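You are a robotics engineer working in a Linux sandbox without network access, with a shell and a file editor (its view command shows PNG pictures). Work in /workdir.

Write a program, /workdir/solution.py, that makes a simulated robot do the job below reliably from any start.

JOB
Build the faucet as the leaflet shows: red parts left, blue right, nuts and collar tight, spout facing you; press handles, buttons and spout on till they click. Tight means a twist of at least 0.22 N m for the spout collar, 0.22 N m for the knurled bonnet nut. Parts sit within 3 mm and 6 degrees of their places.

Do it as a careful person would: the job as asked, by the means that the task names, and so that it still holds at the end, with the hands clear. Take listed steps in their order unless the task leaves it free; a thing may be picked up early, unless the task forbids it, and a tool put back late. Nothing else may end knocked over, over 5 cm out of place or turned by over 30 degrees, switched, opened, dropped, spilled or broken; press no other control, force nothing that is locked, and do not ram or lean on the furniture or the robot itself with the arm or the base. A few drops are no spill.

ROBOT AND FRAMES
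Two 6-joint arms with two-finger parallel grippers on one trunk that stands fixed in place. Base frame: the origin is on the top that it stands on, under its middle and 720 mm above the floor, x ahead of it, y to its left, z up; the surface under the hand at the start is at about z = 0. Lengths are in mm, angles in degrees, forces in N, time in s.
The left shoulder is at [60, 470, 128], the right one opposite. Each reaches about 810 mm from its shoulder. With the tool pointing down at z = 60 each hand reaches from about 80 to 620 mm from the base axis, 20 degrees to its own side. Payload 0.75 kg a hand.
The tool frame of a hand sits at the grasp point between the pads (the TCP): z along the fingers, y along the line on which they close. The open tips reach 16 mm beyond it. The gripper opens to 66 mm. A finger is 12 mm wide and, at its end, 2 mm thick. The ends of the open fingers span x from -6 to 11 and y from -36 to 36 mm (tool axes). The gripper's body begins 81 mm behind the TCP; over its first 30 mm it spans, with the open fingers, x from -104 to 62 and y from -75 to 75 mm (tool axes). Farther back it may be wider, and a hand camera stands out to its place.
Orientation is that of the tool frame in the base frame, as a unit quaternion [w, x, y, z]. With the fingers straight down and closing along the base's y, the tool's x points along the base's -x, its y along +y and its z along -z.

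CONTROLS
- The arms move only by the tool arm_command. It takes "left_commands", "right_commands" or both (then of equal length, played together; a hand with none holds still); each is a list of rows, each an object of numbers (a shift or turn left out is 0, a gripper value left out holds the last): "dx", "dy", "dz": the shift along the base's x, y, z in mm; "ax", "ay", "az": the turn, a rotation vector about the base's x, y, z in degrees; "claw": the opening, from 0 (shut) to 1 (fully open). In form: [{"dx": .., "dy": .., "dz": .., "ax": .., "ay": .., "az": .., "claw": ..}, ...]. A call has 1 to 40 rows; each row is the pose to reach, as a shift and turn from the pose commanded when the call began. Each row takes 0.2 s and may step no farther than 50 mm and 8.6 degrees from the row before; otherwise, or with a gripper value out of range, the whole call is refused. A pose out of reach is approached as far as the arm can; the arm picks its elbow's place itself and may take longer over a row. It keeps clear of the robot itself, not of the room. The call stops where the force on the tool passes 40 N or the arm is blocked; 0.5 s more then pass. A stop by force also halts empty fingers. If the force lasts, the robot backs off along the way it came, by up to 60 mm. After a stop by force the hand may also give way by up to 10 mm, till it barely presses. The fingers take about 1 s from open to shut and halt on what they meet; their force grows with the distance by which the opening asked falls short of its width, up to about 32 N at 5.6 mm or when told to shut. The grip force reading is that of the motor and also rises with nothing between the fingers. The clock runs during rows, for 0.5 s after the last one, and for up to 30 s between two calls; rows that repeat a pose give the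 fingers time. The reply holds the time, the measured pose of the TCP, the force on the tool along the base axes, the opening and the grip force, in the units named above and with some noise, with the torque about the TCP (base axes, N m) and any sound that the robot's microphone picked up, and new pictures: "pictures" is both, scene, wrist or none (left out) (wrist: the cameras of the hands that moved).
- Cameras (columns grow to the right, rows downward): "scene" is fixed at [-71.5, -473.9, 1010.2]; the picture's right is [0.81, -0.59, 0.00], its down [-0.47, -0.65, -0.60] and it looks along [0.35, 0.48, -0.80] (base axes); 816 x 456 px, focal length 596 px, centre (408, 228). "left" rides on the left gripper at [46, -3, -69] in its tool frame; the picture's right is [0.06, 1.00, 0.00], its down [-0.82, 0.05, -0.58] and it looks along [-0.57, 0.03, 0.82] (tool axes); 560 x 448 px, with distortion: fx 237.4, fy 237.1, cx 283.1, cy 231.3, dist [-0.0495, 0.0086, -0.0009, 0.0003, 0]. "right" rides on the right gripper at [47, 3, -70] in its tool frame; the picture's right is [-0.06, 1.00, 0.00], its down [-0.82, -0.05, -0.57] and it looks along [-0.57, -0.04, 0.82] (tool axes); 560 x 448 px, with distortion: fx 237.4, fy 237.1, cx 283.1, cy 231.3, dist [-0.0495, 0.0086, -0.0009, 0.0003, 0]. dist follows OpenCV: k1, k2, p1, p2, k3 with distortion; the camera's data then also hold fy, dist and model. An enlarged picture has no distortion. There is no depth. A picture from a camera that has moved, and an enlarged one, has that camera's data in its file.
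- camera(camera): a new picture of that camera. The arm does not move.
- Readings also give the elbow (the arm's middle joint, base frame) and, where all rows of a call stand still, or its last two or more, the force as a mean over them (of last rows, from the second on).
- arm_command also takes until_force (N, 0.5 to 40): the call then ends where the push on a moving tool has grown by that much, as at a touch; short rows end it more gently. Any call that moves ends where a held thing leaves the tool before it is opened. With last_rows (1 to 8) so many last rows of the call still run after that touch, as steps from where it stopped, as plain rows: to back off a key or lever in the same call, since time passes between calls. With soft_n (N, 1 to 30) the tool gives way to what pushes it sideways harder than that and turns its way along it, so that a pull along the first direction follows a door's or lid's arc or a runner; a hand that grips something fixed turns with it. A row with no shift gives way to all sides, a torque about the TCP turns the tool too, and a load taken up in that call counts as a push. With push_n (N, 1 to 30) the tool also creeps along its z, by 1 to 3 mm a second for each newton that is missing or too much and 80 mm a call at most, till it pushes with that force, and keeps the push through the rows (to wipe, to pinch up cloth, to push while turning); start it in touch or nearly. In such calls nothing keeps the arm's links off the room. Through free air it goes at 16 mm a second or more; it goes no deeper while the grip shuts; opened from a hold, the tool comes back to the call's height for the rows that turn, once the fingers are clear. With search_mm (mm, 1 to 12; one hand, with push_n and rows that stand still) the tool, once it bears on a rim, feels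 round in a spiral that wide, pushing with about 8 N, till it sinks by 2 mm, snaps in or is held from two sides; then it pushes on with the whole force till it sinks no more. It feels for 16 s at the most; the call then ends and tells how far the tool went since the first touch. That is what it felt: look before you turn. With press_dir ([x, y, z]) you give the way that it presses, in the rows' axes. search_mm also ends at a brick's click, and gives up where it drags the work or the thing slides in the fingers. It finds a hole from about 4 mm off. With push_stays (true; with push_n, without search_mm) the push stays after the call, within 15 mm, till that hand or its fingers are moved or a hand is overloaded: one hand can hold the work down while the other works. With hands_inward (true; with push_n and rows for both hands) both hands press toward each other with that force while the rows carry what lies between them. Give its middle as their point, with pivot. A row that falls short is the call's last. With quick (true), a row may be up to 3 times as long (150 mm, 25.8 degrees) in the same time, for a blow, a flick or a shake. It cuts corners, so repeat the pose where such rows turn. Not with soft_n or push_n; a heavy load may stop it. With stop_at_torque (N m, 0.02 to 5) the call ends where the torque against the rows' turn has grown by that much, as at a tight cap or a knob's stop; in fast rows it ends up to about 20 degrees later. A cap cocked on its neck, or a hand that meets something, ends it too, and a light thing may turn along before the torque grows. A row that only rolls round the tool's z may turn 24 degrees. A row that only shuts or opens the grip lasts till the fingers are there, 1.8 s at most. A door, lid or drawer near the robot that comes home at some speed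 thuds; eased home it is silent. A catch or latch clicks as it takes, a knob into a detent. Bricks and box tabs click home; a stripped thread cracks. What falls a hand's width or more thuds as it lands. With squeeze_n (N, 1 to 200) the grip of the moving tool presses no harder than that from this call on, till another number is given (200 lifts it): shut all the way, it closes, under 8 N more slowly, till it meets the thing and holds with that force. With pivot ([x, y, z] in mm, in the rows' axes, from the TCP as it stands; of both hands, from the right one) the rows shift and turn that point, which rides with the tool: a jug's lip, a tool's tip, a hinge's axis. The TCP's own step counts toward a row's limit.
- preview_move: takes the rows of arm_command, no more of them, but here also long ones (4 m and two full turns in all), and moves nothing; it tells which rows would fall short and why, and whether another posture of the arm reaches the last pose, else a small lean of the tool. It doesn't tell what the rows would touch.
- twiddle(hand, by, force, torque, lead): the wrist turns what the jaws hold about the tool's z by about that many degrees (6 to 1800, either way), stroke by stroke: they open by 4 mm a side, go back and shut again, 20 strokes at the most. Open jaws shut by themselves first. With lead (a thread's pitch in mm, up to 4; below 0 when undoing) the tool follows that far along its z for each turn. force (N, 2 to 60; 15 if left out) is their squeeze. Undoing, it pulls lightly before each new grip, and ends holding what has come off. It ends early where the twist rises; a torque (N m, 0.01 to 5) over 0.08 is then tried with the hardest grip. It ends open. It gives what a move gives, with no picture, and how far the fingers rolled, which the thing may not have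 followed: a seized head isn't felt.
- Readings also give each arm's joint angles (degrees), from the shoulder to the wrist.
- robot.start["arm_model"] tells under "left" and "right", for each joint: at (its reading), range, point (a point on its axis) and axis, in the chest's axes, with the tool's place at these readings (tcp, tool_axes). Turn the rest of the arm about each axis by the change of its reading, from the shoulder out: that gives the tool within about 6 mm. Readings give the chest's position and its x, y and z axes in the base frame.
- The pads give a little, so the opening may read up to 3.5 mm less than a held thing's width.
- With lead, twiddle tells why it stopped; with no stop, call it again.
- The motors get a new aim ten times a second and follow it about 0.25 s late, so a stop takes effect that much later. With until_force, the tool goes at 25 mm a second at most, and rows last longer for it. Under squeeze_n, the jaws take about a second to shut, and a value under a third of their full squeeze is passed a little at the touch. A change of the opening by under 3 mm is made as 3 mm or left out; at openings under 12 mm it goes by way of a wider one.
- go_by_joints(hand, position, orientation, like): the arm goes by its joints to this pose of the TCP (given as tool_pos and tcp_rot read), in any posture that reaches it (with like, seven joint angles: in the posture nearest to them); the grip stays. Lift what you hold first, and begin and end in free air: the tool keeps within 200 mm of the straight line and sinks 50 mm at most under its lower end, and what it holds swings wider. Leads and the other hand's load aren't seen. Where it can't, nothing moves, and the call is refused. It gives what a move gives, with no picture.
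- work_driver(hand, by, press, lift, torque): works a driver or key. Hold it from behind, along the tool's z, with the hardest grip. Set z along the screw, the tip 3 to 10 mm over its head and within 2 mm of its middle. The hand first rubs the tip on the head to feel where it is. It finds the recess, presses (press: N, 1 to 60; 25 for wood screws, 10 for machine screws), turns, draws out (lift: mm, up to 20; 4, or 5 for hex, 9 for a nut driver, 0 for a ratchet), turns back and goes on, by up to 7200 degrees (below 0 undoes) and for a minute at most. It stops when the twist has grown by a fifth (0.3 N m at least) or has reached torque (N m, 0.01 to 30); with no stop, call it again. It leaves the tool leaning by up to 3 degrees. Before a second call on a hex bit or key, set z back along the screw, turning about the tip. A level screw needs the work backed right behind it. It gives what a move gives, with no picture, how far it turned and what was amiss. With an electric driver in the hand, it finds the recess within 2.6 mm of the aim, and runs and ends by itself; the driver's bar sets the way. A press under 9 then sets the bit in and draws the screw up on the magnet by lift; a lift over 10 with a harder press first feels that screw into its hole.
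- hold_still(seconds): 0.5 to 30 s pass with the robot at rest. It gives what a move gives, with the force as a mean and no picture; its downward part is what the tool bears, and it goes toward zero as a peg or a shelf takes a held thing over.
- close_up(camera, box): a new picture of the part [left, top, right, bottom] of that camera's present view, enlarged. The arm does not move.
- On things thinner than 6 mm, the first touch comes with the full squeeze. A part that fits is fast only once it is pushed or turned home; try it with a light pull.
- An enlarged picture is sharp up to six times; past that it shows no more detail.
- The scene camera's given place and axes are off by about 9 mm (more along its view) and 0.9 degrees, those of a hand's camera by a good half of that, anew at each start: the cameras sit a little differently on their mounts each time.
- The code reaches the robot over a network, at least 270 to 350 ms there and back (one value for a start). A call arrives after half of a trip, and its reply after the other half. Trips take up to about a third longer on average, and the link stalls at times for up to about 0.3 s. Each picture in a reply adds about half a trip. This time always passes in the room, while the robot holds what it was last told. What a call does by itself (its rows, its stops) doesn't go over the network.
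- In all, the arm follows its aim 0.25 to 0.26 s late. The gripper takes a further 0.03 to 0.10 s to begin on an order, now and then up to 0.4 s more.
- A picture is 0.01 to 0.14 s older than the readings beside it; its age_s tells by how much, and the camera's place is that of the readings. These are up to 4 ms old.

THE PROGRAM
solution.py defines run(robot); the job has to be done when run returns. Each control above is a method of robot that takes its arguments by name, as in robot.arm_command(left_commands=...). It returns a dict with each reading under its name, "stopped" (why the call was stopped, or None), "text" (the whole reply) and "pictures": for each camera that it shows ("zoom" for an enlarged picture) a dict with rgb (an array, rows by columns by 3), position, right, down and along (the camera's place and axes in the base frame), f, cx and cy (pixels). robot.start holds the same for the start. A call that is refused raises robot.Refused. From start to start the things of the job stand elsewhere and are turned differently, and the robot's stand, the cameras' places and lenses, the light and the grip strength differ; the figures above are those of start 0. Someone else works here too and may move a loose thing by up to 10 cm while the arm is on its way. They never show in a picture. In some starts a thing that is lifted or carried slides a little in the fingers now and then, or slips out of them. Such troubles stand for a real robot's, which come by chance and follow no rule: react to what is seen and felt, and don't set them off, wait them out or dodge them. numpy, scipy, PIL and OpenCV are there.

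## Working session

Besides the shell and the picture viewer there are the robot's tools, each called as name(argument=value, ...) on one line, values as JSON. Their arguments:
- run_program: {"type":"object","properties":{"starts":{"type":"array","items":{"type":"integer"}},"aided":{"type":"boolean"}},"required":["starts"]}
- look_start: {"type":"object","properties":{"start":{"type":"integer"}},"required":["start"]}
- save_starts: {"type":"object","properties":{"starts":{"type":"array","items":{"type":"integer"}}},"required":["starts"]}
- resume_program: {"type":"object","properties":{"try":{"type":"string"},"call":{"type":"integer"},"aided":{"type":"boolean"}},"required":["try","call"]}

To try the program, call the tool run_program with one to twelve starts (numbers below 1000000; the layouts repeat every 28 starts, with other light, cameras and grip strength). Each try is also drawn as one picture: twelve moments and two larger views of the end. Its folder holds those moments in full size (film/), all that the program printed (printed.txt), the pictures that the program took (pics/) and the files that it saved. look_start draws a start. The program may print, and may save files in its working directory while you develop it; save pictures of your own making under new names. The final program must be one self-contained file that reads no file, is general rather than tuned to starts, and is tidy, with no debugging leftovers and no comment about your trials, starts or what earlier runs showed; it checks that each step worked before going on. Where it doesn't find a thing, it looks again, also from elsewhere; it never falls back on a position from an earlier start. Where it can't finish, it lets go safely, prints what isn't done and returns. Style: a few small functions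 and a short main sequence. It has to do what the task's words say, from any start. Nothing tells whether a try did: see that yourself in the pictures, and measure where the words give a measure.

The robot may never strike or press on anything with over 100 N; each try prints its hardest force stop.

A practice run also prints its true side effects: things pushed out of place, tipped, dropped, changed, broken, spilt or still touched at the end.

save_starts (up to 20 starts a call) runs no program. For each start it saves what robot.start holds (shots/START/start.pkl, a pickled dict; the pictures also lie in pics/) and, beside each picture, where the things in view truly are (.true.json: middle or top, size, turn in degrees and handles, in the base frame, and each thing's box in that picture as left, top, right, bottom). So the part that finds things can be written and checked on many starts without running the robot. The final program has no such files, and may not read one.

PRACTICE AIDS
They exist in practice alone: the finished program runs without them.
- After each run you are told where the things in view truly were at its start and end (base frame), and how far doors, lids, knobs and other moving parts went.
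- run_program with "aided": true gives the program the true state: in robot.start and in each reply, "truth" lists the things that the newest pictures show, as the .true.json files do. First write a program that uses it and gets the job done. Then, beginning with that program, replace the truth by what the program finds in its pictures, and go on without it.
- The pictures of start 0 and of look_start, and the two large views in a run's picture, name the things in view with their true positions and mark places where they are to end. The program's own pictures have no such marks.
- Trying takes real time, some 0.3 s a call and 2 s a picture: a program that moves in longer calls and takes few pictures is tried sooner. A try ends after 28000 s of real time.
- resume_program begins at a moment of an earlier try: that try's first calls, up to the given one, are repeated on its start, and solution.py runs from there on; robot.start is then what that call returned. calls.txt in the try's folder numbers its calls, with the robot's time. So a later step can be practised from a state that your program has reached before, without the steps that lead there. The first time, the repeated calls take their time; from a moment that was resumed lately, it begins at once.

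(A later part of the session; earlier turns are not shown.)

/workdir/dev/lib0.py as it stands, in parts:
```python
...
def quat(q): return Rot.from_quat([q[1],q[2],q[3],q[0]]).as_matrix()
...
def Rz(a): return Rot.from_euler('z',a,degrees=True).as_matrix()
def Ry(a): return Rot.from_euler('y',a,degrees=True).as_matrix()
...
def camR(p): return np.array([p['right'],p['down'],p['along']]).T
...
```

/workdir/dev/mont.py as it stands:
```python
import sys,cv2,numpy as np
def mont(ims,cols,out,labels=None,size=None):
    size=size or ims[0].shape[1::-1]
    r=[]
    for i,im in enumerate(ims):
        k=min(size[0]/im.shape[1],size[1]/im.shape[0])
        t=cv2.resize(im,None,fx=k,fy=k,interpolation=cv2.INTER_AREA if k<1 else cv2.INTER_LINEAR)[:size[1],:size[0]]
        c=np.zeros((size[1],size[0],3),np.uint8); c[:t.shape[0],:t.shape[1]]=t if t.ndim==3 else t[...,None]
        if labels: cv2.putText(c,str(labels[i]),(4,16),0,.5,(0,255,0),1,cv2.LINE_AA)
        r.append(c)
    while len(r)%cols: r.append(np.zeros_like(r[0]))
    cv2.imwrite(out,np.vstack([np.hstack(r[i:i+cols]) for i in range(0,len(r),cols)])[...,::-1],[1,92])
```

View /workdir/out/m005.jpg

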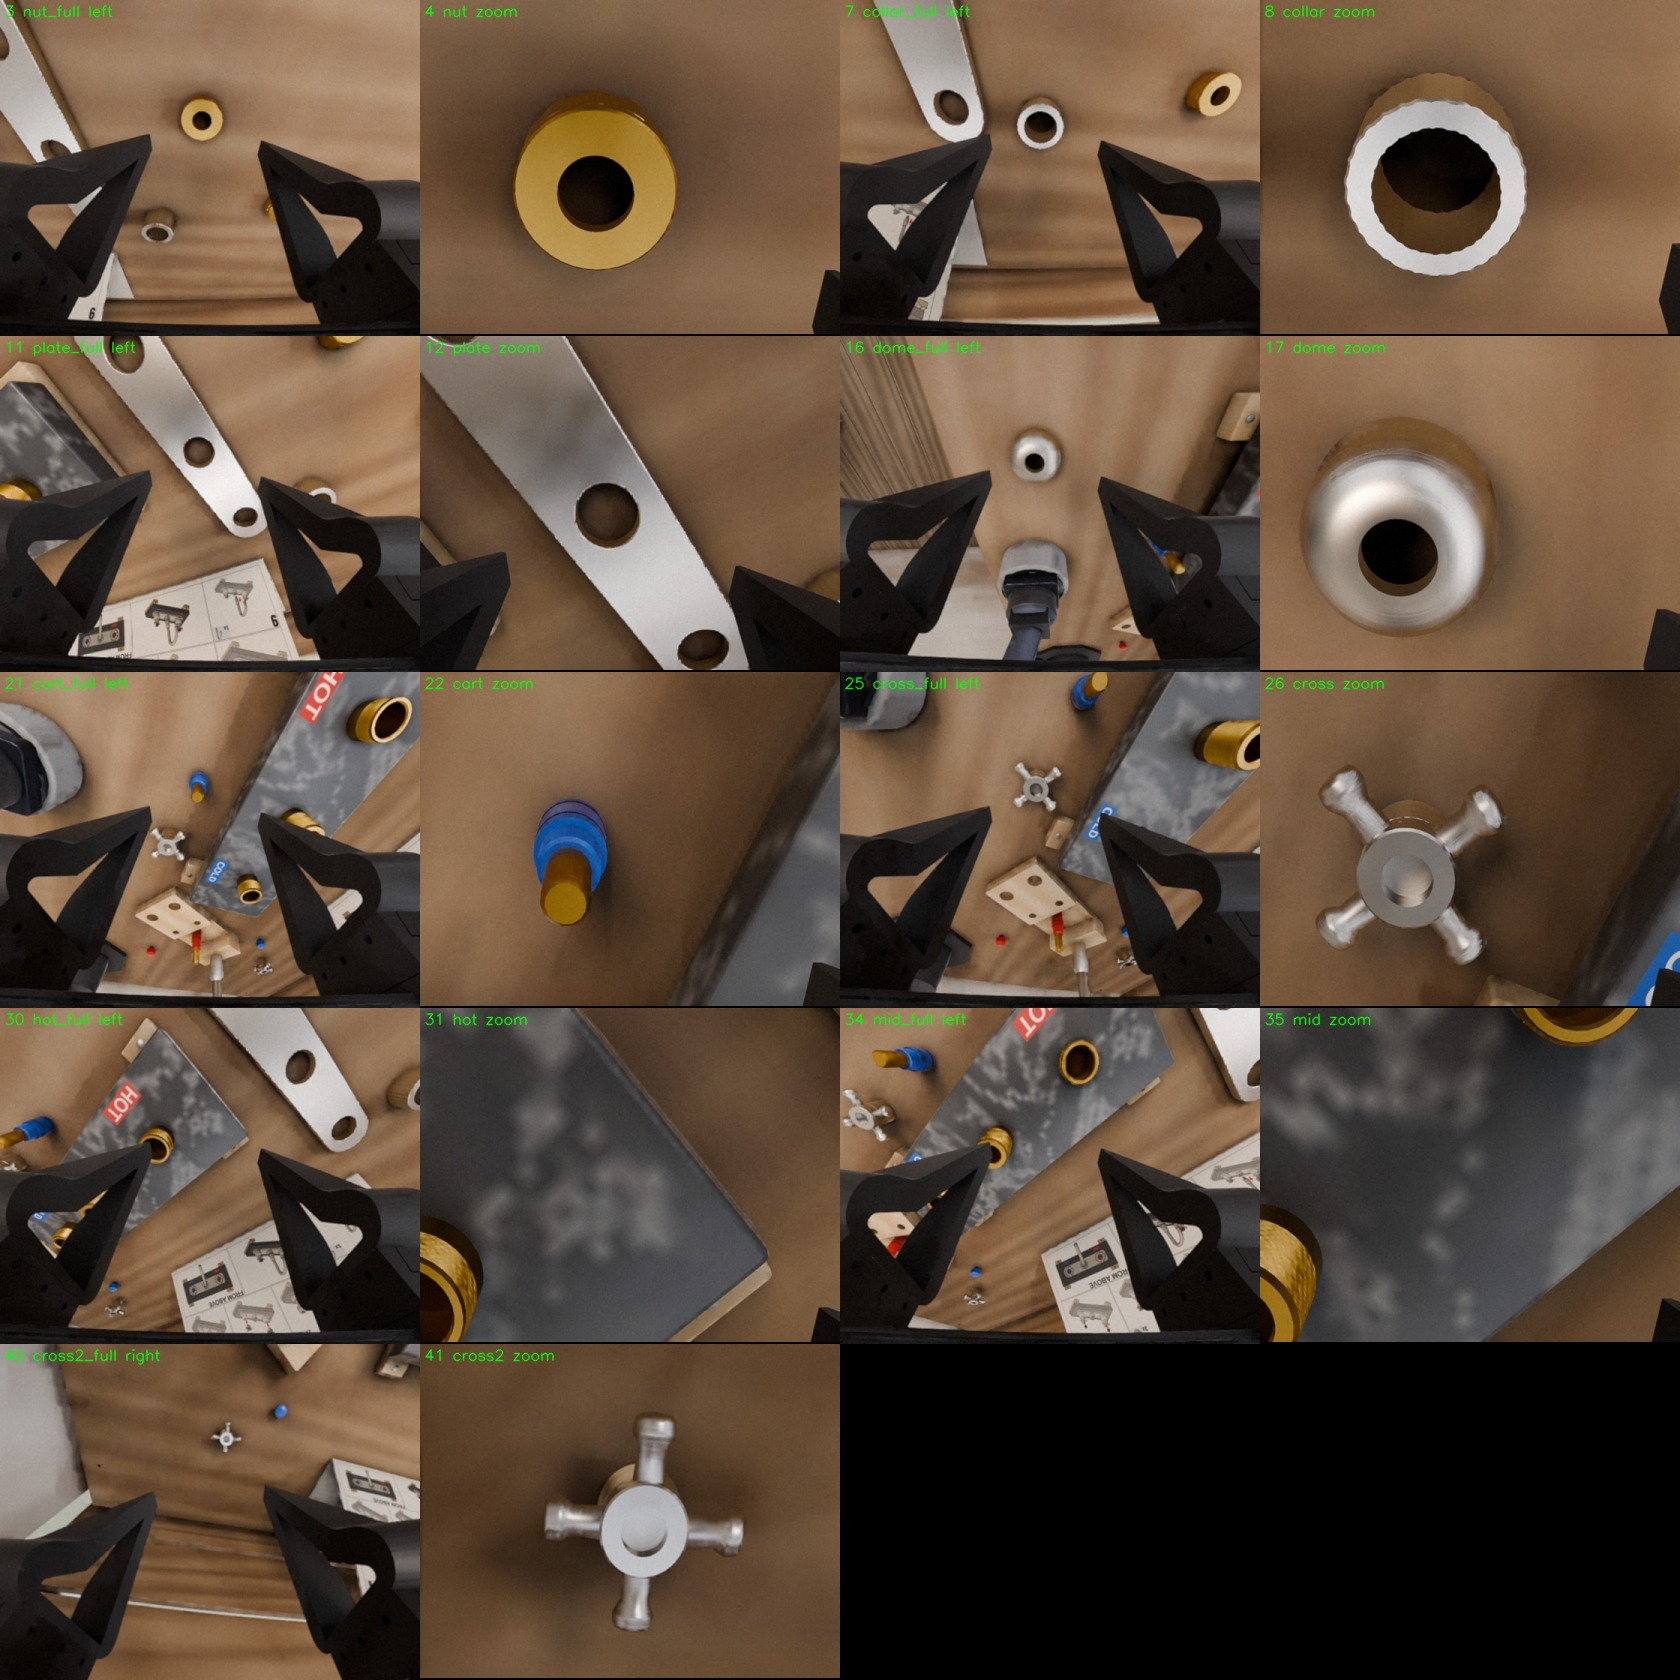

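View /workdir/out/m010.jpg

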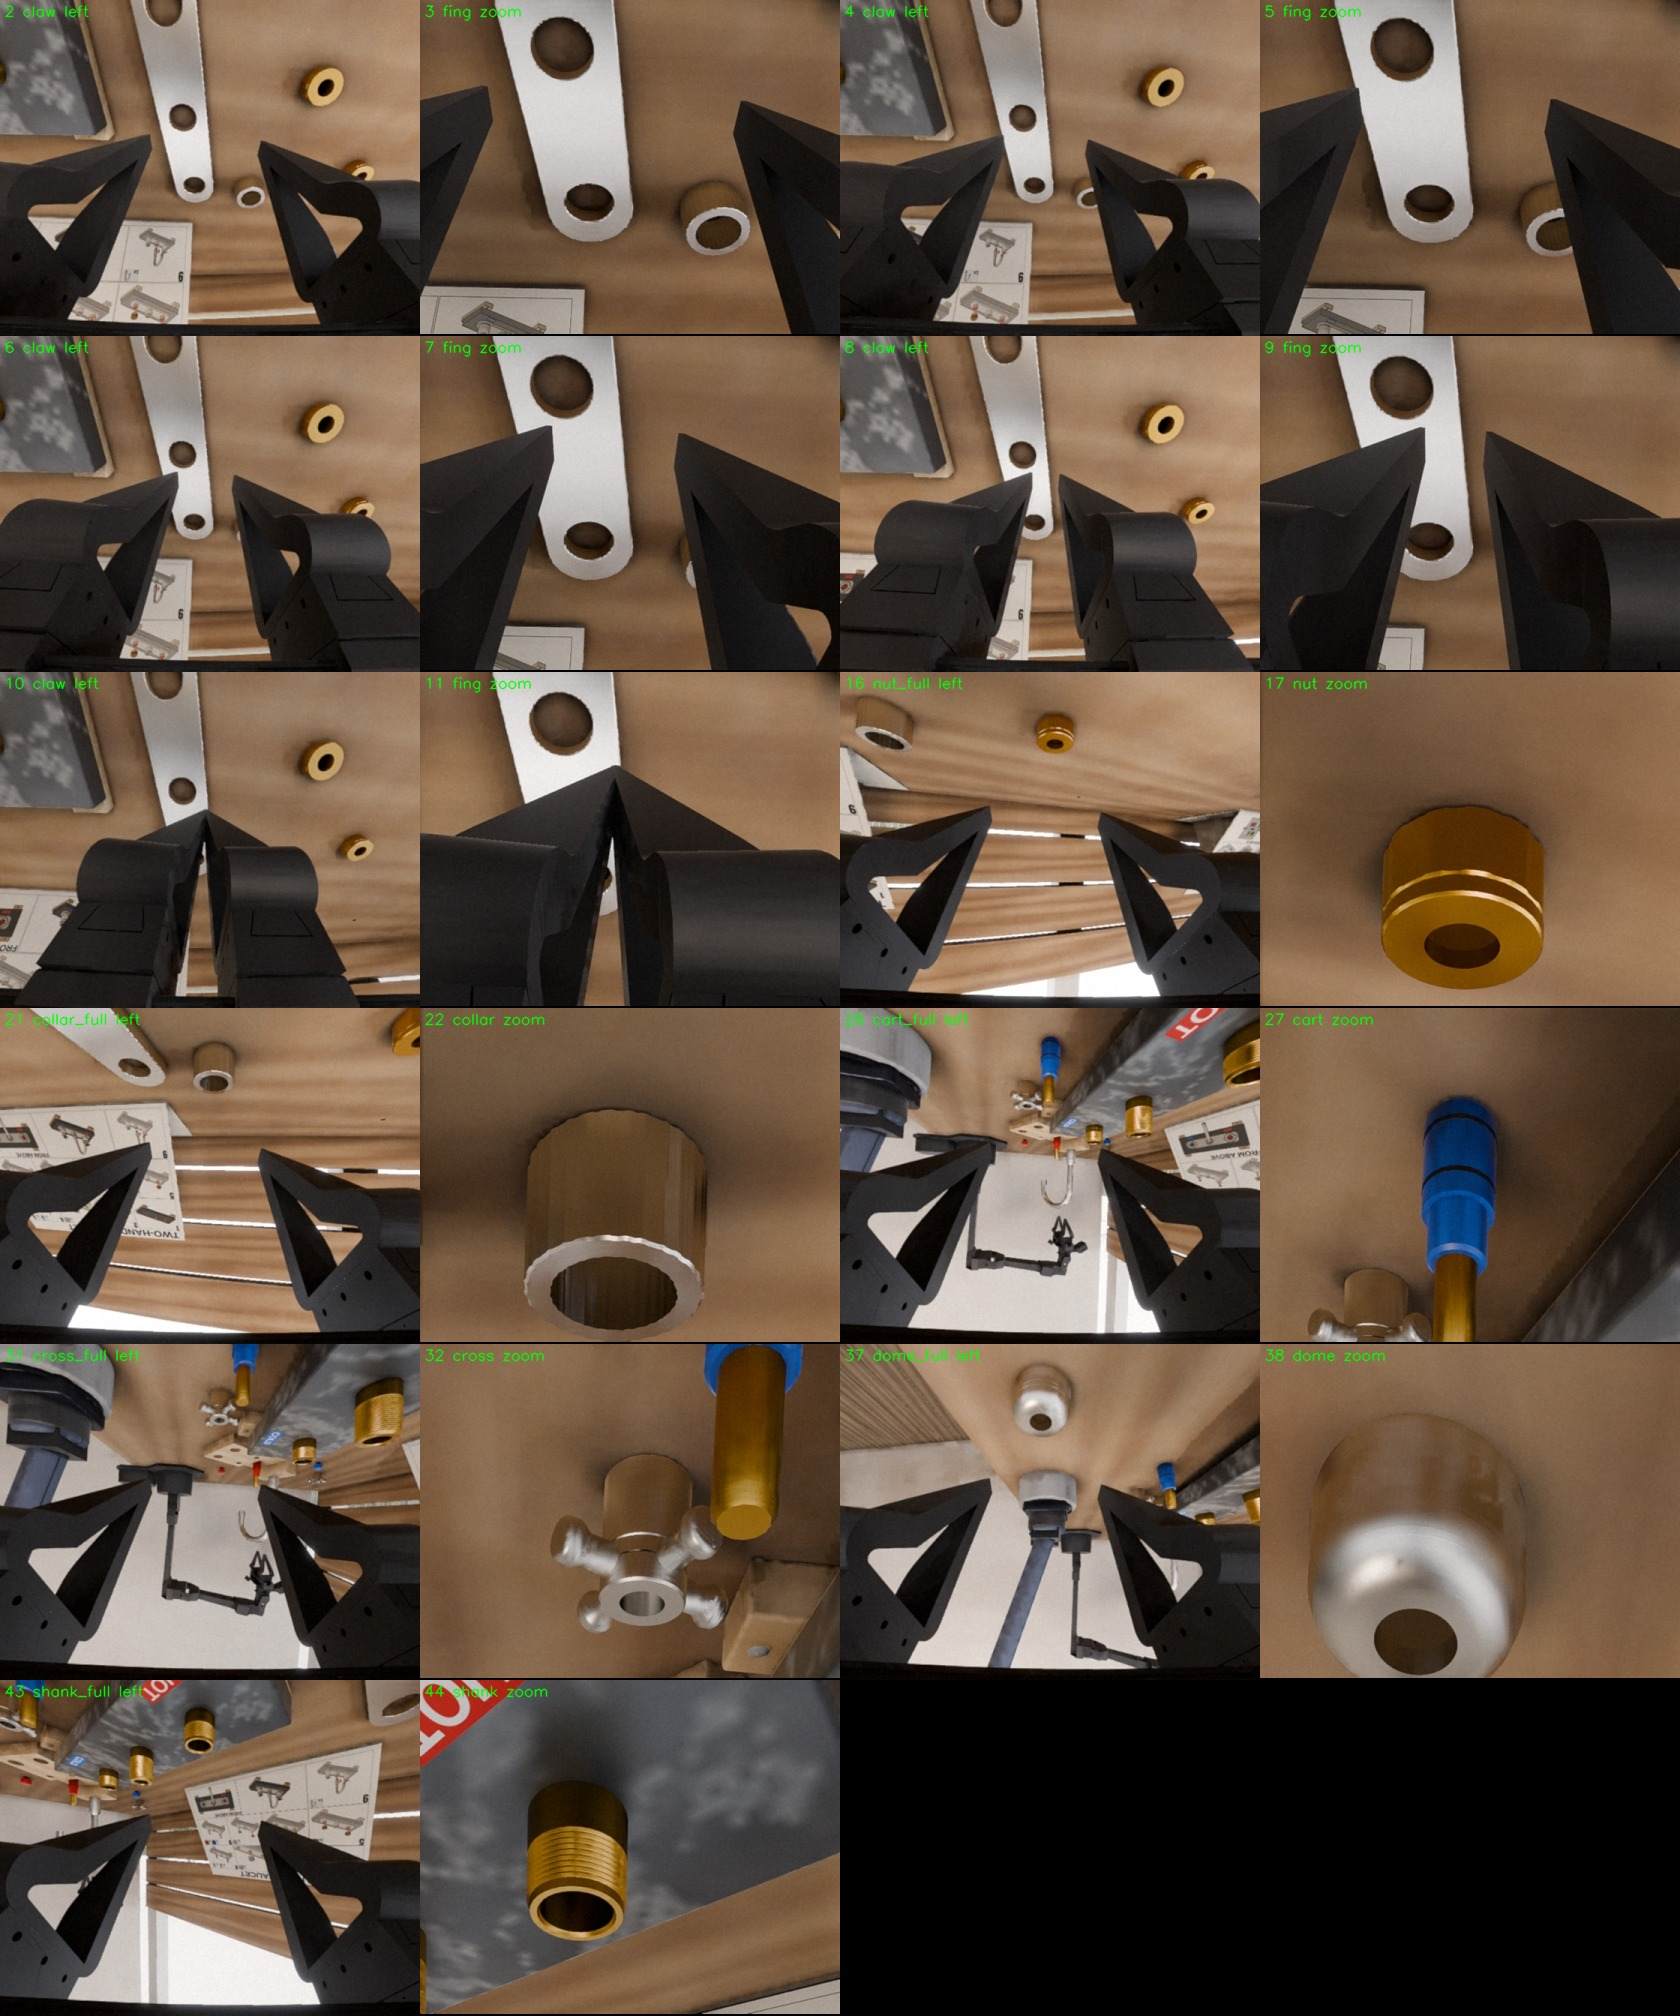

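```bash
cd /workdir; cat > dev/stiff.py <<'E'
import sys; sys.path.insert(0,'/workdir/dev')
import numpy as np, pickle, cv2
from lib0 import quat, Rz, Ry, rv, Rot
np.set_printoptions(precision=2,suppress=True,linewidth=170)
SG={'left':np.array([-1,1,1,-1,1,-1]),'right':np.ones(6)}
SH={'left':np.array([60,470,128.]),'right':np.array([60,-470,128.])}
def fk(h,q):
    A=Rz(q[0]); E=SH[h]+A@Ry(q[1])@[60,0,300]; B=A@Ry(q[1]+q[2]); W=E+300*B[:,2]; C=B@Rz(q[3]); R=C@Ry(q[4])@Rz(q[5]); p=W+200*R[:,2]
    ax=np.array([A[:,2],A[:,1],A[:,1],B[:,2],C[:,1],R[:,2]]); pt=np.array([SH[h],SH[h],E,W,W,W])
    return p,R,ax,pt
def ik(h,p,R):
    w=p-200*R[:,2]-SH[h]; d=np.linalg.norm(w); L=np.hypot(60,300)
    q1=np.degrees(np.arctan2(w[1],w[0])); a=np.arctan2(np.hypot(w[0],w[1]),w[2])
    u=np.degrees(a-np.arccos((L*L+d*d-9e4)/(2*L*d))); f=np.degrees(a+np.arccos((9e4+d*d-L*L)/(600*d)))
    M=(Rz(q1)@Ry(f)).T@R
    q2=u-11.31
    return np.array([q1,q2,f-q2,*np.degrees([np.arctan2(M[1,2],M[0,2]),np.arccos(M[2,2]),np.arctan2(M[2,1],-M[2,0])])])
def grav(h,q):
    p,R,ax,pt=fk(h,q); ms=[(.5*(pt[1]+pt[2]),.8,2),(.5*(pt[2]+pt[4]),.75,3),(p-110*R[:,2],.8,6)]
    return np.array([sum(np.cross(c-pt[j],[0,0,-9.8e-3*w])@ax[j] for c,w,k in ms if j<k) for j in range(6)])
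if __name__=='__main__':
  for run in ('006_start0','010_start0','007_start4','008_start4','009_start4'):
    L=pickle.load(open(f'runs/{run}/log.pkl','rb'))
    for h in SG:
        s=L[0][2]; pc,Rc=np.array(s[h+'_tool_pos']),quat(s[h+'_tcp_rot']); D=[];T=[];G=[];fe=[]
        for t,k,r in L[1:]:
            if h+'_commands' in k:
                row=k[h+'_commands'][-1]; pc=pc+[row.get(x,0) for x in('dx','dy','dz')]; Rc=Rot.from_rotvec([row.get(x,0) for x in('ax','ay','az')],degrees=True).as_matrix()@Rc
                q=np.array(r[h+'_joint angles'])[[0,1,3,4,5,6]]*SG[h]; p,R,ax,pt=fk(h,q); fe.append(p-r[h+'_tool_pos'])
                q=ik(h,np.array(r[h+'_tool_pos']),R); qc=ik(h,pc,Rc)
                if r['stopped']: print('stopped',r['stopped'])
                if np.isnan(qc).any(): continue
                D.append(qc-q); T.append(np.cross(ax,p-pt)@r[h+'_force']/1e3+ax@r[h+'_moment']); G.append(grav(h,q))
        if len(D)<8: continue
        D,T,G=map(np.array,(D,T,G)); print(run,h,len(D),'fk err',np.mean(fe,0),np.std(fe,0))
        for j in range(6):
            A=np.c_[T[:,j],G[:,j],np.ones(len(D))]; x=np.linalg.lstsq(A,D[:,j],rcond=1e-3)[0]
            print('  j',j+1,'deg/Nm, grav, const',x,'kp',round(57.3/x[0],1),'res',np.std(A@x-D[:,j]).round(3),'D pct',np.percentile(D[:,j],[5,25,50,75,95]),'T',np.percentile(T[:,j],[5,25,50,75,95]))
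E
python3 dev/stiff.py 2>&1 | grep -v Warn
```

```text
006_start0 left 45 fk err [ 0.15 -0.34 -0.51] [0.23 0.16 0.26]
  j 1 deg/Nm, grav, const [-0.2   0.    0.01] kp -280.7 res 0.321 D pct [-0.49 -0.17 -0.01  0.27  0.51] T [-0.53 -0.18 -0.01  0.21  0.4 ]
  j 2 deg/Nm, grav, const [ 0.4   0.07 -1.28] kp 142.3 res 0.636 D pct [-1.54 -1.27 -0.96  0.13  0.46] T [-0.8  -0.25  0.37  1.34  1.79]
  j 3 deg/Nm, grav, const [-0.1  -3.85 12.92] kp -550.4 res 0.556 D pct [-1.06 -0.82 -0.06  0.27  1.18] T [-4.32 -3.24  0.94  3.38  4.06]
  j 4 deg/Nm, grav, const [-0.42 -1.74  0.09] kp -136.4 res 0.574 D pct [-0.89 -0.5   0.26  0.58  0.78] T [-0.18 -0.1  -0.01  0.07  0.16]
  j 5 deg/Nm, grav, const [ 0.06  0.82 -0.13] kp 1035.7 res 0.531 D pct [-1.14 -0.49  0.04  0.28  0.5 ] T [-3.39 -2.38 -0.59  2.07  2.83]
  j 6 deg/Nm, grav, const [ 0.15  0.   -0.05] kp 380.7 res 0.286 D pct [-0.55 -0.21 -0.01  0.1   0.35] T [-0.04 -0.02 -0.    0.02  0.05]
006_start0 right 42 fk err [ 0.16  0.35 -0.5 ] [0.28 0.2  0.29]
  j 1 deg/Nm, grav, const [ 0.    0.   -0.06] kp 12067.9 res 0.269 D pct [-0.44 -0.23 -0.09  0.13  0.42] T [-0.8  -0.17 -0.    0.2   0.44]
  j 2 deg/Nm, grav, const [ 0.26  0.08 -1.51] kp 223.6 res 0.781 D pct [-2.13 -1.37 -0.72 -0.12  0.41] T [-1.19 -0.61  1.14  1.9   2.48]
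  j 3 deg/Nm, grav, const [-0.13 -2.03  7.02] kp -427.0 res 0.718 D pct [-1.14 -0.34 -0.11  0.58  1.42] T [-4.49 -3.63  1.58  3.92  4.35]
  j 4 deg/Nm, grav, const [-0.85 -1.2  -0.05] kp -67.1 res 0.668 D pct [-0.9  -0.66  0.    0.65  0.98] T [-0.24 -0.07 -0.    0.05  0.16]
  j 5 deg/Nm, grav, const [ 0.04 -0.92 -0.31] kp 1403.4 res 0.624 D pct [-1.52 -0.7  -0.3   0.18  0.6 ] T [-3.71 -2.71  0.97  2.84  3.38]
  j 6 deg/Nm, grav, const [-2.06  0.   -0.08] kp -27.8 res 0.321 D pct [-0.55 -0.27 -0.11  0.14  0.37] T [-0.05 -0.02 -0.    0.01  0.05]
010_start0 left 29 fk err [ 0.26 -0.3  -0.06] [0.26 0.23 0.28]
  j 1 deg/Nm, grav, const [-0.47  0.   -0.08] kp -122.6 res 0.287 D pct [-0.53 -0.25 -0.18  0.29  0.35] T [-0.36 -0.16  0.05  0.1   0.28]
  j 2 deg/Nm, grav, const [-1.67 -1.76  6.95] kp -34.3 res 2.732 D pct [-1.36  0.8   2.53  4.4  10.09] T [-1.4  -0.96 -0.1   0.72  1.79]
  j 3 deg/Nm, grav, const [  0.38   4.98 -13.67] kp 150.8 res 2.871 D pct [-0.53 -0.03  5.34  5.94  9.02] T [-2.2  -1.44 -0.08  1.91  2.49]
  j 4 deg/Nm, grav, const [-28.1  -43.39  12.54] kp -2.0 res 78.899 D pct [-31.34   0.     0.5    2.01 114.93] T [-0.1  -0.    0.05  0.13  0.32]
  j 5 deg/Nm, grav, const [-4.55 -9.65 -0.64] kp -12.6 res 5.654 D pct [-11.15  -9.42  -5.96   0.03  11.75] T [-0.84 -0.4   0.12  0.45  1.18]
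  j 6 deg/Nm, grav, const [  2.73   0.   -11.65] kp 21.0 res 79.287 D pct [-116.43   -1.93   -0.65   -0.08   32.74] T [-0.07 -0.03  0.03  0.05  0.09]
Traceback (most recent call last):
  File "/workdir/dev/stiff.py", line 23, in <module>
    L=pickle.load(open(f'runs/{run}/log.pkl','rb'))
                  ~~~~^^^^^^^^^^^^^^^^^^^^^^^^^^^^
FileNotFoundError: [Errno 2] No such file or directory: 'runs/007_start4/log.pkl'
```

```bash
cd /workdir; cat dev/kin0.py; cat dev/ba1.py | head -60; (cd /workdir; timeout 500 python3 dev/kin2.py 2>&1 | tail -30)
```

```text
from ba0 import *
g,O=pickle.load(open('out/ba1.pkl','rb'))
L=pickle.load(open('runs/006_start0/log.pkl','rb')); AM=L[0][2]['arm_model']
J=[0,1,3,4,5,6]
def fk(m,q,full=False):
    R=np.eye(3); t=np.zeros(3); ax=[];pt=[]
    for j,a in zip(J,q):
        w=np.array(m['axis'][j]); w/=np.linalg.norm(w); c=np.array(m['point'][j])+[0,0,128]
        ax.append(R@w); pt.append(R@c+t)
        Q=Rot.from_rotvec(w*(a-m['at'][j]),degrees=True).as_matrix(); t=t+R@(c-Q@c); R=R@Q
    p=R@(np.array(m['tcp'])+[0,0,128])+t; Rt=R@np.array(m['tool_axes']).T
    return (p,Rt,np.array(ax),np.array(pt)) if full else (p,Rt)
if __name__=='__main__':
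  for h in('left','right'):
    E=[]
    for o in O:
        if o['h']!=h: continue
        r=o['r']; q=np.array(r[h+'_joint angles'])[J]; p,R=fk(AM[h],q); p0,R0=np.array(r[h+'_tool_pos']),quat(r[h+'_tcp_rot'])
        E.append(np.r_[p-p0,rv(R@R0.T),R0.T@(o['p']['position']-p0),rv(R0.T@camR(o['p']))])
    print(np.mean(E,0),'\n',np.std(E,0))
from ba0 import *
from scipy.sparse import lil_matrix
O=[o for o in pickle.load(open('out/ba0.pkl','rb')) if o['n']>70]
keys=['hs','hc','rs','rc','lx','ly','lw','ll','W','Ln']; g=dict(G0); g['sp']=100
for it in range(3):
    M=[measure(o['p'],o['R'],o['t'],g,3 if it==0 else 2,o['mask']) for o in O]
    def f(x):
        gg=dict(g); gg.update(zip(keys,x[:len(keys)])); P=model(gg)[0]; x=x[len(keys):].reshape(-1,6)
        return np.concatenate([((pr(o['p'],*pose(xi,o['R'],o['t']),P[ok])-m[ok])*n[ok]).sum(1) for o,xi,(m,n,ok) in zip(O,x,M)])
    S=lil_matrix((sum(m[2].sum() for m in M),len(keys)+6*len(O))); S[:,:len(keys)]=1; a=0
    for i,m in enumerate(M): k=m[2].sum(); S[a:a+k,len(keys)+6*i:len(keys)+6*i+6]=1; a+=k
    r=least_squares(f,np.r_[[g[k] for k in keys],np.zeros(6*len(O))],jac_sparsity=S,loss='cauchy',f_scale=.4,x_scale='jac',max_nfev=30)
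    g.update(zip(keys,r.x))
    for o,xi in zip(O,r.x[len(keys):].reshape(-1,6)): o['R'],o['t']=pose(xi,o['R'],o['t'])
    print({k:round(float(v),2) for k,v in g.items()},np.median(abs(r.fun)))
ch=np.concatenate([model(g)[2][m[2]] for m in M]); print([np.median(abs(r.fun[ch==c])) for c in range(4)])
for o,m in zip(O,M): o['m']=m
pickle.dump((g,O),open('out/ba1.pkl','wb'))
[] chi 1.4145663256839331 slab [-5.1   2.76  8.34  0.44] 
 rms [0.3  0.24 0.48 0.2  0.47 0.08] mad [0.17 0.15 0.29 0.12 0.28 0.05]
  off [ 0.16  0.28 -0.12 -1.84  1.65  0.92] cam [ -0.29  -0.36  -0.15   5.73   3.49 -13.47]
  off [ 0.95  0.45 -0.15 -1.07 -0.66  1.57] cam [-0.05 -0.08  0.07  7.68  2.36 -9.37]
['grav'] chi 1.3472465205469737 slab [-4.41  3.26  6.74  0.49] 
 rms [0.3  0.25 0.47 0.21 0.48 0.07] mad [0.17 0.14 0.26 0.12 0.31 0.04]
  off [ 0.07  0.56 -0.05 -1.85  1.73  0.89] cam [ -0.3   -0.38  -0.15   5.81   3.5  -11.63] grav [-0.   -0.04 -0.04  0.49  0.65 -0.  ]
  off [ 0.9   1.16 -0.13 -1.07 -0.7   1.49] cam [-0.06 -0.11  0.06  7.84  2.35 -9.53] grav [ 0.   -0.06 -0.06 -0.27  0.16 -0.  ]
['grav', 'dir'] chi 1.3173869317032436 slab [-4.25  3.11  6.17  0.47] 
 rms [0.28 0.25 0.47 0.21 0.48 0.07] mad [0.16 0.15 0.24 0.12 0.32 0.05]
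  off [ 0.07  0.6  -0.19 -1.86  1.7   0.87] cam [ -0.29  -0.37  -0.15   5.78   3.52 -11.35] grav [ 0.   -0.04 -0.    0.52  0.69 -0.  ] dir [-0.01 -0.01 -0.   -0.    0.01  0.01]
  off [ 0.89  1.14 -0.06 -1.09 -0.72  1.48] cam [-0.06 -0.12  0.07  7.89  2.3  -8.97] grav [ 0.   -0.06 -0.07 -0.21  0.28 -0.  ] dir [-0.   -0.   -0.01 -0.01 -0.    0.02]
['grav', 'sgn'] chi 1.3395530538315712 slab [-4.44  3.28  6.74  0.49] 
 rms [0.29 0.25 0.47 0.21 0.49 0.07] mad [0.17 0.16 0.27 0.12 0.31 0.05]
  off [ 0.08  0.49 -0.09 -1.86  1.75  0.9 ] cam [ -0.29  -0.38  -0.15   5.81   3.53 -11.57] grav [-0.   -0.04 -0.03  0.38  0.23 -0.  ] sgn [-0.    0.08 -0.02  0.02  0.05 -0.04]
  off [ 0.9   1.01 -0.15 -1.07 -0.69  1.49] cam [-0.05 -0.1   0.06  7.83  2.36 -9.54] grav [-0.   -0.06 -0.05 -0.03  0.08 -0.  ] sgn [-0.    0.16 -0.02 -0.03  0.01 -0.05]
['grav', 'base', 'scale', 'sgn', 'dir'] chi 1.1817847051935229 slab [-4.57  3.54  8.27  0.52] 
 rms [0.22 0.22 0.43 0.2  0.44 0.07] mad [0.11 0.13 0.21 0.12 0.3  0.04]
  off [-0.01 -0.05  0.22 -1.88  1.7   0.87] cam [ -0.29  -0.34  -0.15   5.59   3.56 -11.86] grav [-0.   -0.01 -0.01  0.19  0.31 -0.  ] scale [ 0.03  0.05 -0.06 -0.23  0.   -0.01] sgn [ 0.   -0.01  0.04  0.01  0.02 -0.02] base [ 0.02 -1.46  0.06] dir [-0.   -0.02 -0.01 -0.01  0.    0.  ]
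  off [ 1.12  0.69 -0.01 -1.13 -0.54  1.46] cam [-0.07 -0.16  0.07  7.99  2.24 -9.32] grav [ 0.   -0.04 -0.06  0.2   0.03  0.  ] scale [-0.19  0.12  0.04  0.23 -0.1  -0.01] sgn [-0.    0.11 -0.    0.03 -0.01  0.01] base [-0.01  1.45 -0.08] dir [ 0.01 -0.   -0.01  0.   -0.01  0.04]
```

```bash
cd /workdir; python3 - <<'E'
import sys; sys.path.insert(0,'dev')
import pickle, numpy as np
from lib0 import *
from mont import mont
from stiff import fk, SG
np.set_printoptions(precision=3,suppress=True,linewidth=170)
L=pickle.load(open('runs/006_start0/log.pkl','rb'))
for h in ('left','right'):
    A=[];b=[];Rs=[]
    for t,k,r in L:
        if h in r.get('pictures',{}):
            p=r['pictures'][h]; q=np.array(r[h+'_joint angles'])[[0,1,3,4,5,6]]*SG[h]; R=fk(h,q)[1]
            A.append(np.c_[R,np.eye(3)]); b.append(np.array(p['position'])-r[h+'_tool_pos']); Rs.append(R.T@camR(p))
    A=np.vstack(A); b=np.concatenate(b); x=np.linalg.lstsq(A,b,rcond=None)[0]; print(h,x,np.std(A@x-b),Rot.from_matrix(Rs).mean().as_rotvec(degrees=True))
print({k:v for k,v in p.items() if k!='rgb'})
L=pickle.load(open('runs/011_start0/log.pkl','rb'))
ims=[]
for t,k,r in L[1:]:
    for c,p in r.get('pictures',{}).items(): ims.append(p['rgb']); print(t,k,p['rgb'].shape,p['f'],p['cx'],p['cy'])
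mont(ims,3,'out/a.jpg',None,(600,448))
E
```

```text
left [ 46.296  -2.801 -68.557  -0.093   0.236  -0.04 ] 0.13260400119027496 [-28.108 -26.46   83.592]
right [ 47.339   2.888 -70.404   0.333   1.38   -0.346] 0.149497519271679 [-26.901 -28.594  90.272]
{'position': array([178.4, -61.7, 232.6]), 'right': array([-0.273,  0.936,  0.221]), 'down': array([0.778, 0.08 , 0.623]), 'along': array([ 0.566,  0.343, -0.75 ]), 'f': 237.4, 'cx': 283.1, 'cy': 231.3, 'fy': 237.1, 'dist': array([-0.05 ,  0.009, -0.001,  0.   ,  0.   ]), 'model': 'radial', 'age_s': 0.03}
x_along {'camera': 'scene', 'box': [233, 95, 461, 224]} (456, 816, 3) 2108.6 623.6 470.1
y_along {'camera': 'scene', 'box': [233, 95, 461, 224]} (456, 816, 3) 2108.6 623.6 470.1
leaf {'camera': 'left', 'box': [150, 250, 420, 448]} (445, 560, 3) 467.2 276.2 -21.2
leaf2 {'camera': 'left', 'box': [150, 20, 420, 240]} (445, 560, 3) 458.9 276.3 428.2
top {'camera': 'right', 'box': [130, 20, 430, 260]} (445, 560, 3) 420.2 286.1 393.2
side {'camera': 'right', 'box': [100, 0, 460, 288]} (445, 560, 3) 347.5 285.1 359.4
btn {'camera': 'right', 'box': [200, 80, 360, 208]} (445, 560, 3) 802.9 290.9 524.4
```

```bash
cd /workdir; df -h . | tail -1; python3 - <<'E'
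import sys; sys.path.insert(0,'dev')
import pickle, numpy as np, cv2
from mont import mont
np.set_printoptions(precision=2,suppress=True,linewidth=170)
ims=[]
for s in range(0,40,2):
    S=pickle.load(open(f'shots/{s}/start.pkl','rb')); o=[]
    for h in('left','right'):
        p=S['pictures'][h]; im=p['rgb'][:170].reshape(-1,3).astype(float); L=np.log(im+8); w=L[:,0]-L[:,2]; k=L[:,0]-L[:,1]
        m=(w>.25)&(w<.9); o+=[np.median(im[m],0).astype(int),np.round([np.median(w[m]),np.median(k[m])],2),np.percentile(w[m],[5,95])]
    print(s,*o,p['f'],p['cx'],p['cy'],p['dist'][:2]); ims.append(S['pictures']['left' if s%4 else 'right']['rgb'])
mont(ims,5,'out/a.jpg',list(range(0,40,2)),(336,269))
E
```

```text
/dev/vda        252G  1.8G   80G   3% /
0 [153 121  93] [0.47 0.22] [0.36 0.64] [111  81  56] [0.63 0.28] [0.38 0.73] 237.4 283.1 231.3 [-0.05  0.01]
2 [167 143 117] [0.34 0.15] [0.27 0.59] [148 119  90] [0.45 0.2 ] [0.28 0.66] 237.4 283.1 231.3 [-0.05  0.01]
4 [128 100  74] [0.5  0.23] [0.39 0.66] [130  98  67] [0.59 0.25] [0.34 0.7 ] 237.4 283.1 231.3 [-0.05  0.01]
6 [151 120  93] [0.45 0.22] [0.34 0.65] [107  82  59] [0.53 0.24] [0.34 0.64] 237.4 283.1 231.3 [-0.05  0.01]
8 [138 115  84] [0.45 0.16] [0.36 0.63] [108  85  57] [0.54 0.2 ] [0.3 0.7] 237.4 283.1 231.3 [-0.05  0.01]
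10 [140 112  82] [0.49 0.21] [0.39 0.69] [129  95  65] [0.63 0.28] [0.33 0.77] 237.4 283.1 231.3 [-0.05  0.01]
12 [135 110  83] [0.46 0.19] [0.36 0.68] [145 117  85] [0.5 0.2] [0.34 0.7 ] 237.4 283.1 231.3 [-0.05  0.01]
14 [137 112  81] [0.48 0.19] [0.37 0.65] [145 102  66] [0.71 0.33] [0.37 0.86] 237.4 283.1 231.3 [-0.05  0.01]
16 [153 117  81] [0.58 0.25] [0.45 0.75] [129  92  56] [0.76 0.31] [0.4  0.86] 237.4 283.1 231.3 [-0.05  0.01]
18 [184 151 119] [0.41 0.19] [0.32 0.56] [120  96  71] [0.46 0.2 ] [0.32 0.57] 237.4 283.1 231.3 [-0.05  0.01]
20 [171 138 106] [0.45 0.2 ] [0.36 0.61] [123  92  64] [0.59 0.26] [0.3  0.72] 237.4 283.1 231.3 [-0.05  0.01]
22 [162 132 102] [0.43 0.19] [0.35 0.61] [154 117  82] [0.57 0.25] [0.28 0.73] 237.4 283.1 231.3 [-0.05  0.01]
24 [151 119  86] [0.52 0.22] [0.42 0.68] [122  85  53] [0.75 0.33] [0.41 0.86] 237.4 283.1 231.3 [-0.05  0.01]
26 [197 150 101] [0.63 0.26] [0.45 0.79] [139 103  68] [0.65 0.27] [0.31 0.83] 237.4 283.1 231.3 [-0.05  0.01]
28 [137 113  89] [0.41 0.18] [0.3  0.63] [137 101  68] [0.65 0.28] [0.3  0.78] 237.4 283.1 231.3 [-0.05  0.01]
30 [166 134 106] [0.42 0.2 ] [0.33 0.65] [150 111  78] [0.61 0.28] [0.32 0.81] 237.4 283.1 231.3 [-0.05  0.01]
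32 [150 125  98] [0.4  0.17] [0.31 0.54] [129 107  79] [0.45 0.17] [0.31 0.54] 237.4 283.1 231.3 [-0.05  0.01]
34 [136 104  71] [0.59 0.24] [0.44 0.77] [105  75  45] [0.75 0.31] [0.34 0.86] 237.4 283.1 231.3 [-0.05  0.01]
36 [161 136 104] [0.41 0.16] [0.32 0.65] [125  95  61] [0.63 0.24] [0.29 0.79] 237.4 283.1 231.3 [-0.05  0.01]
38 [175 137  97] [0.56 0.23] [0.42 0.79] [130 101  67] [0.6  0.23] [0.3  0.75] 237.4 283.1 231.3 [-0.05  0.01]
```

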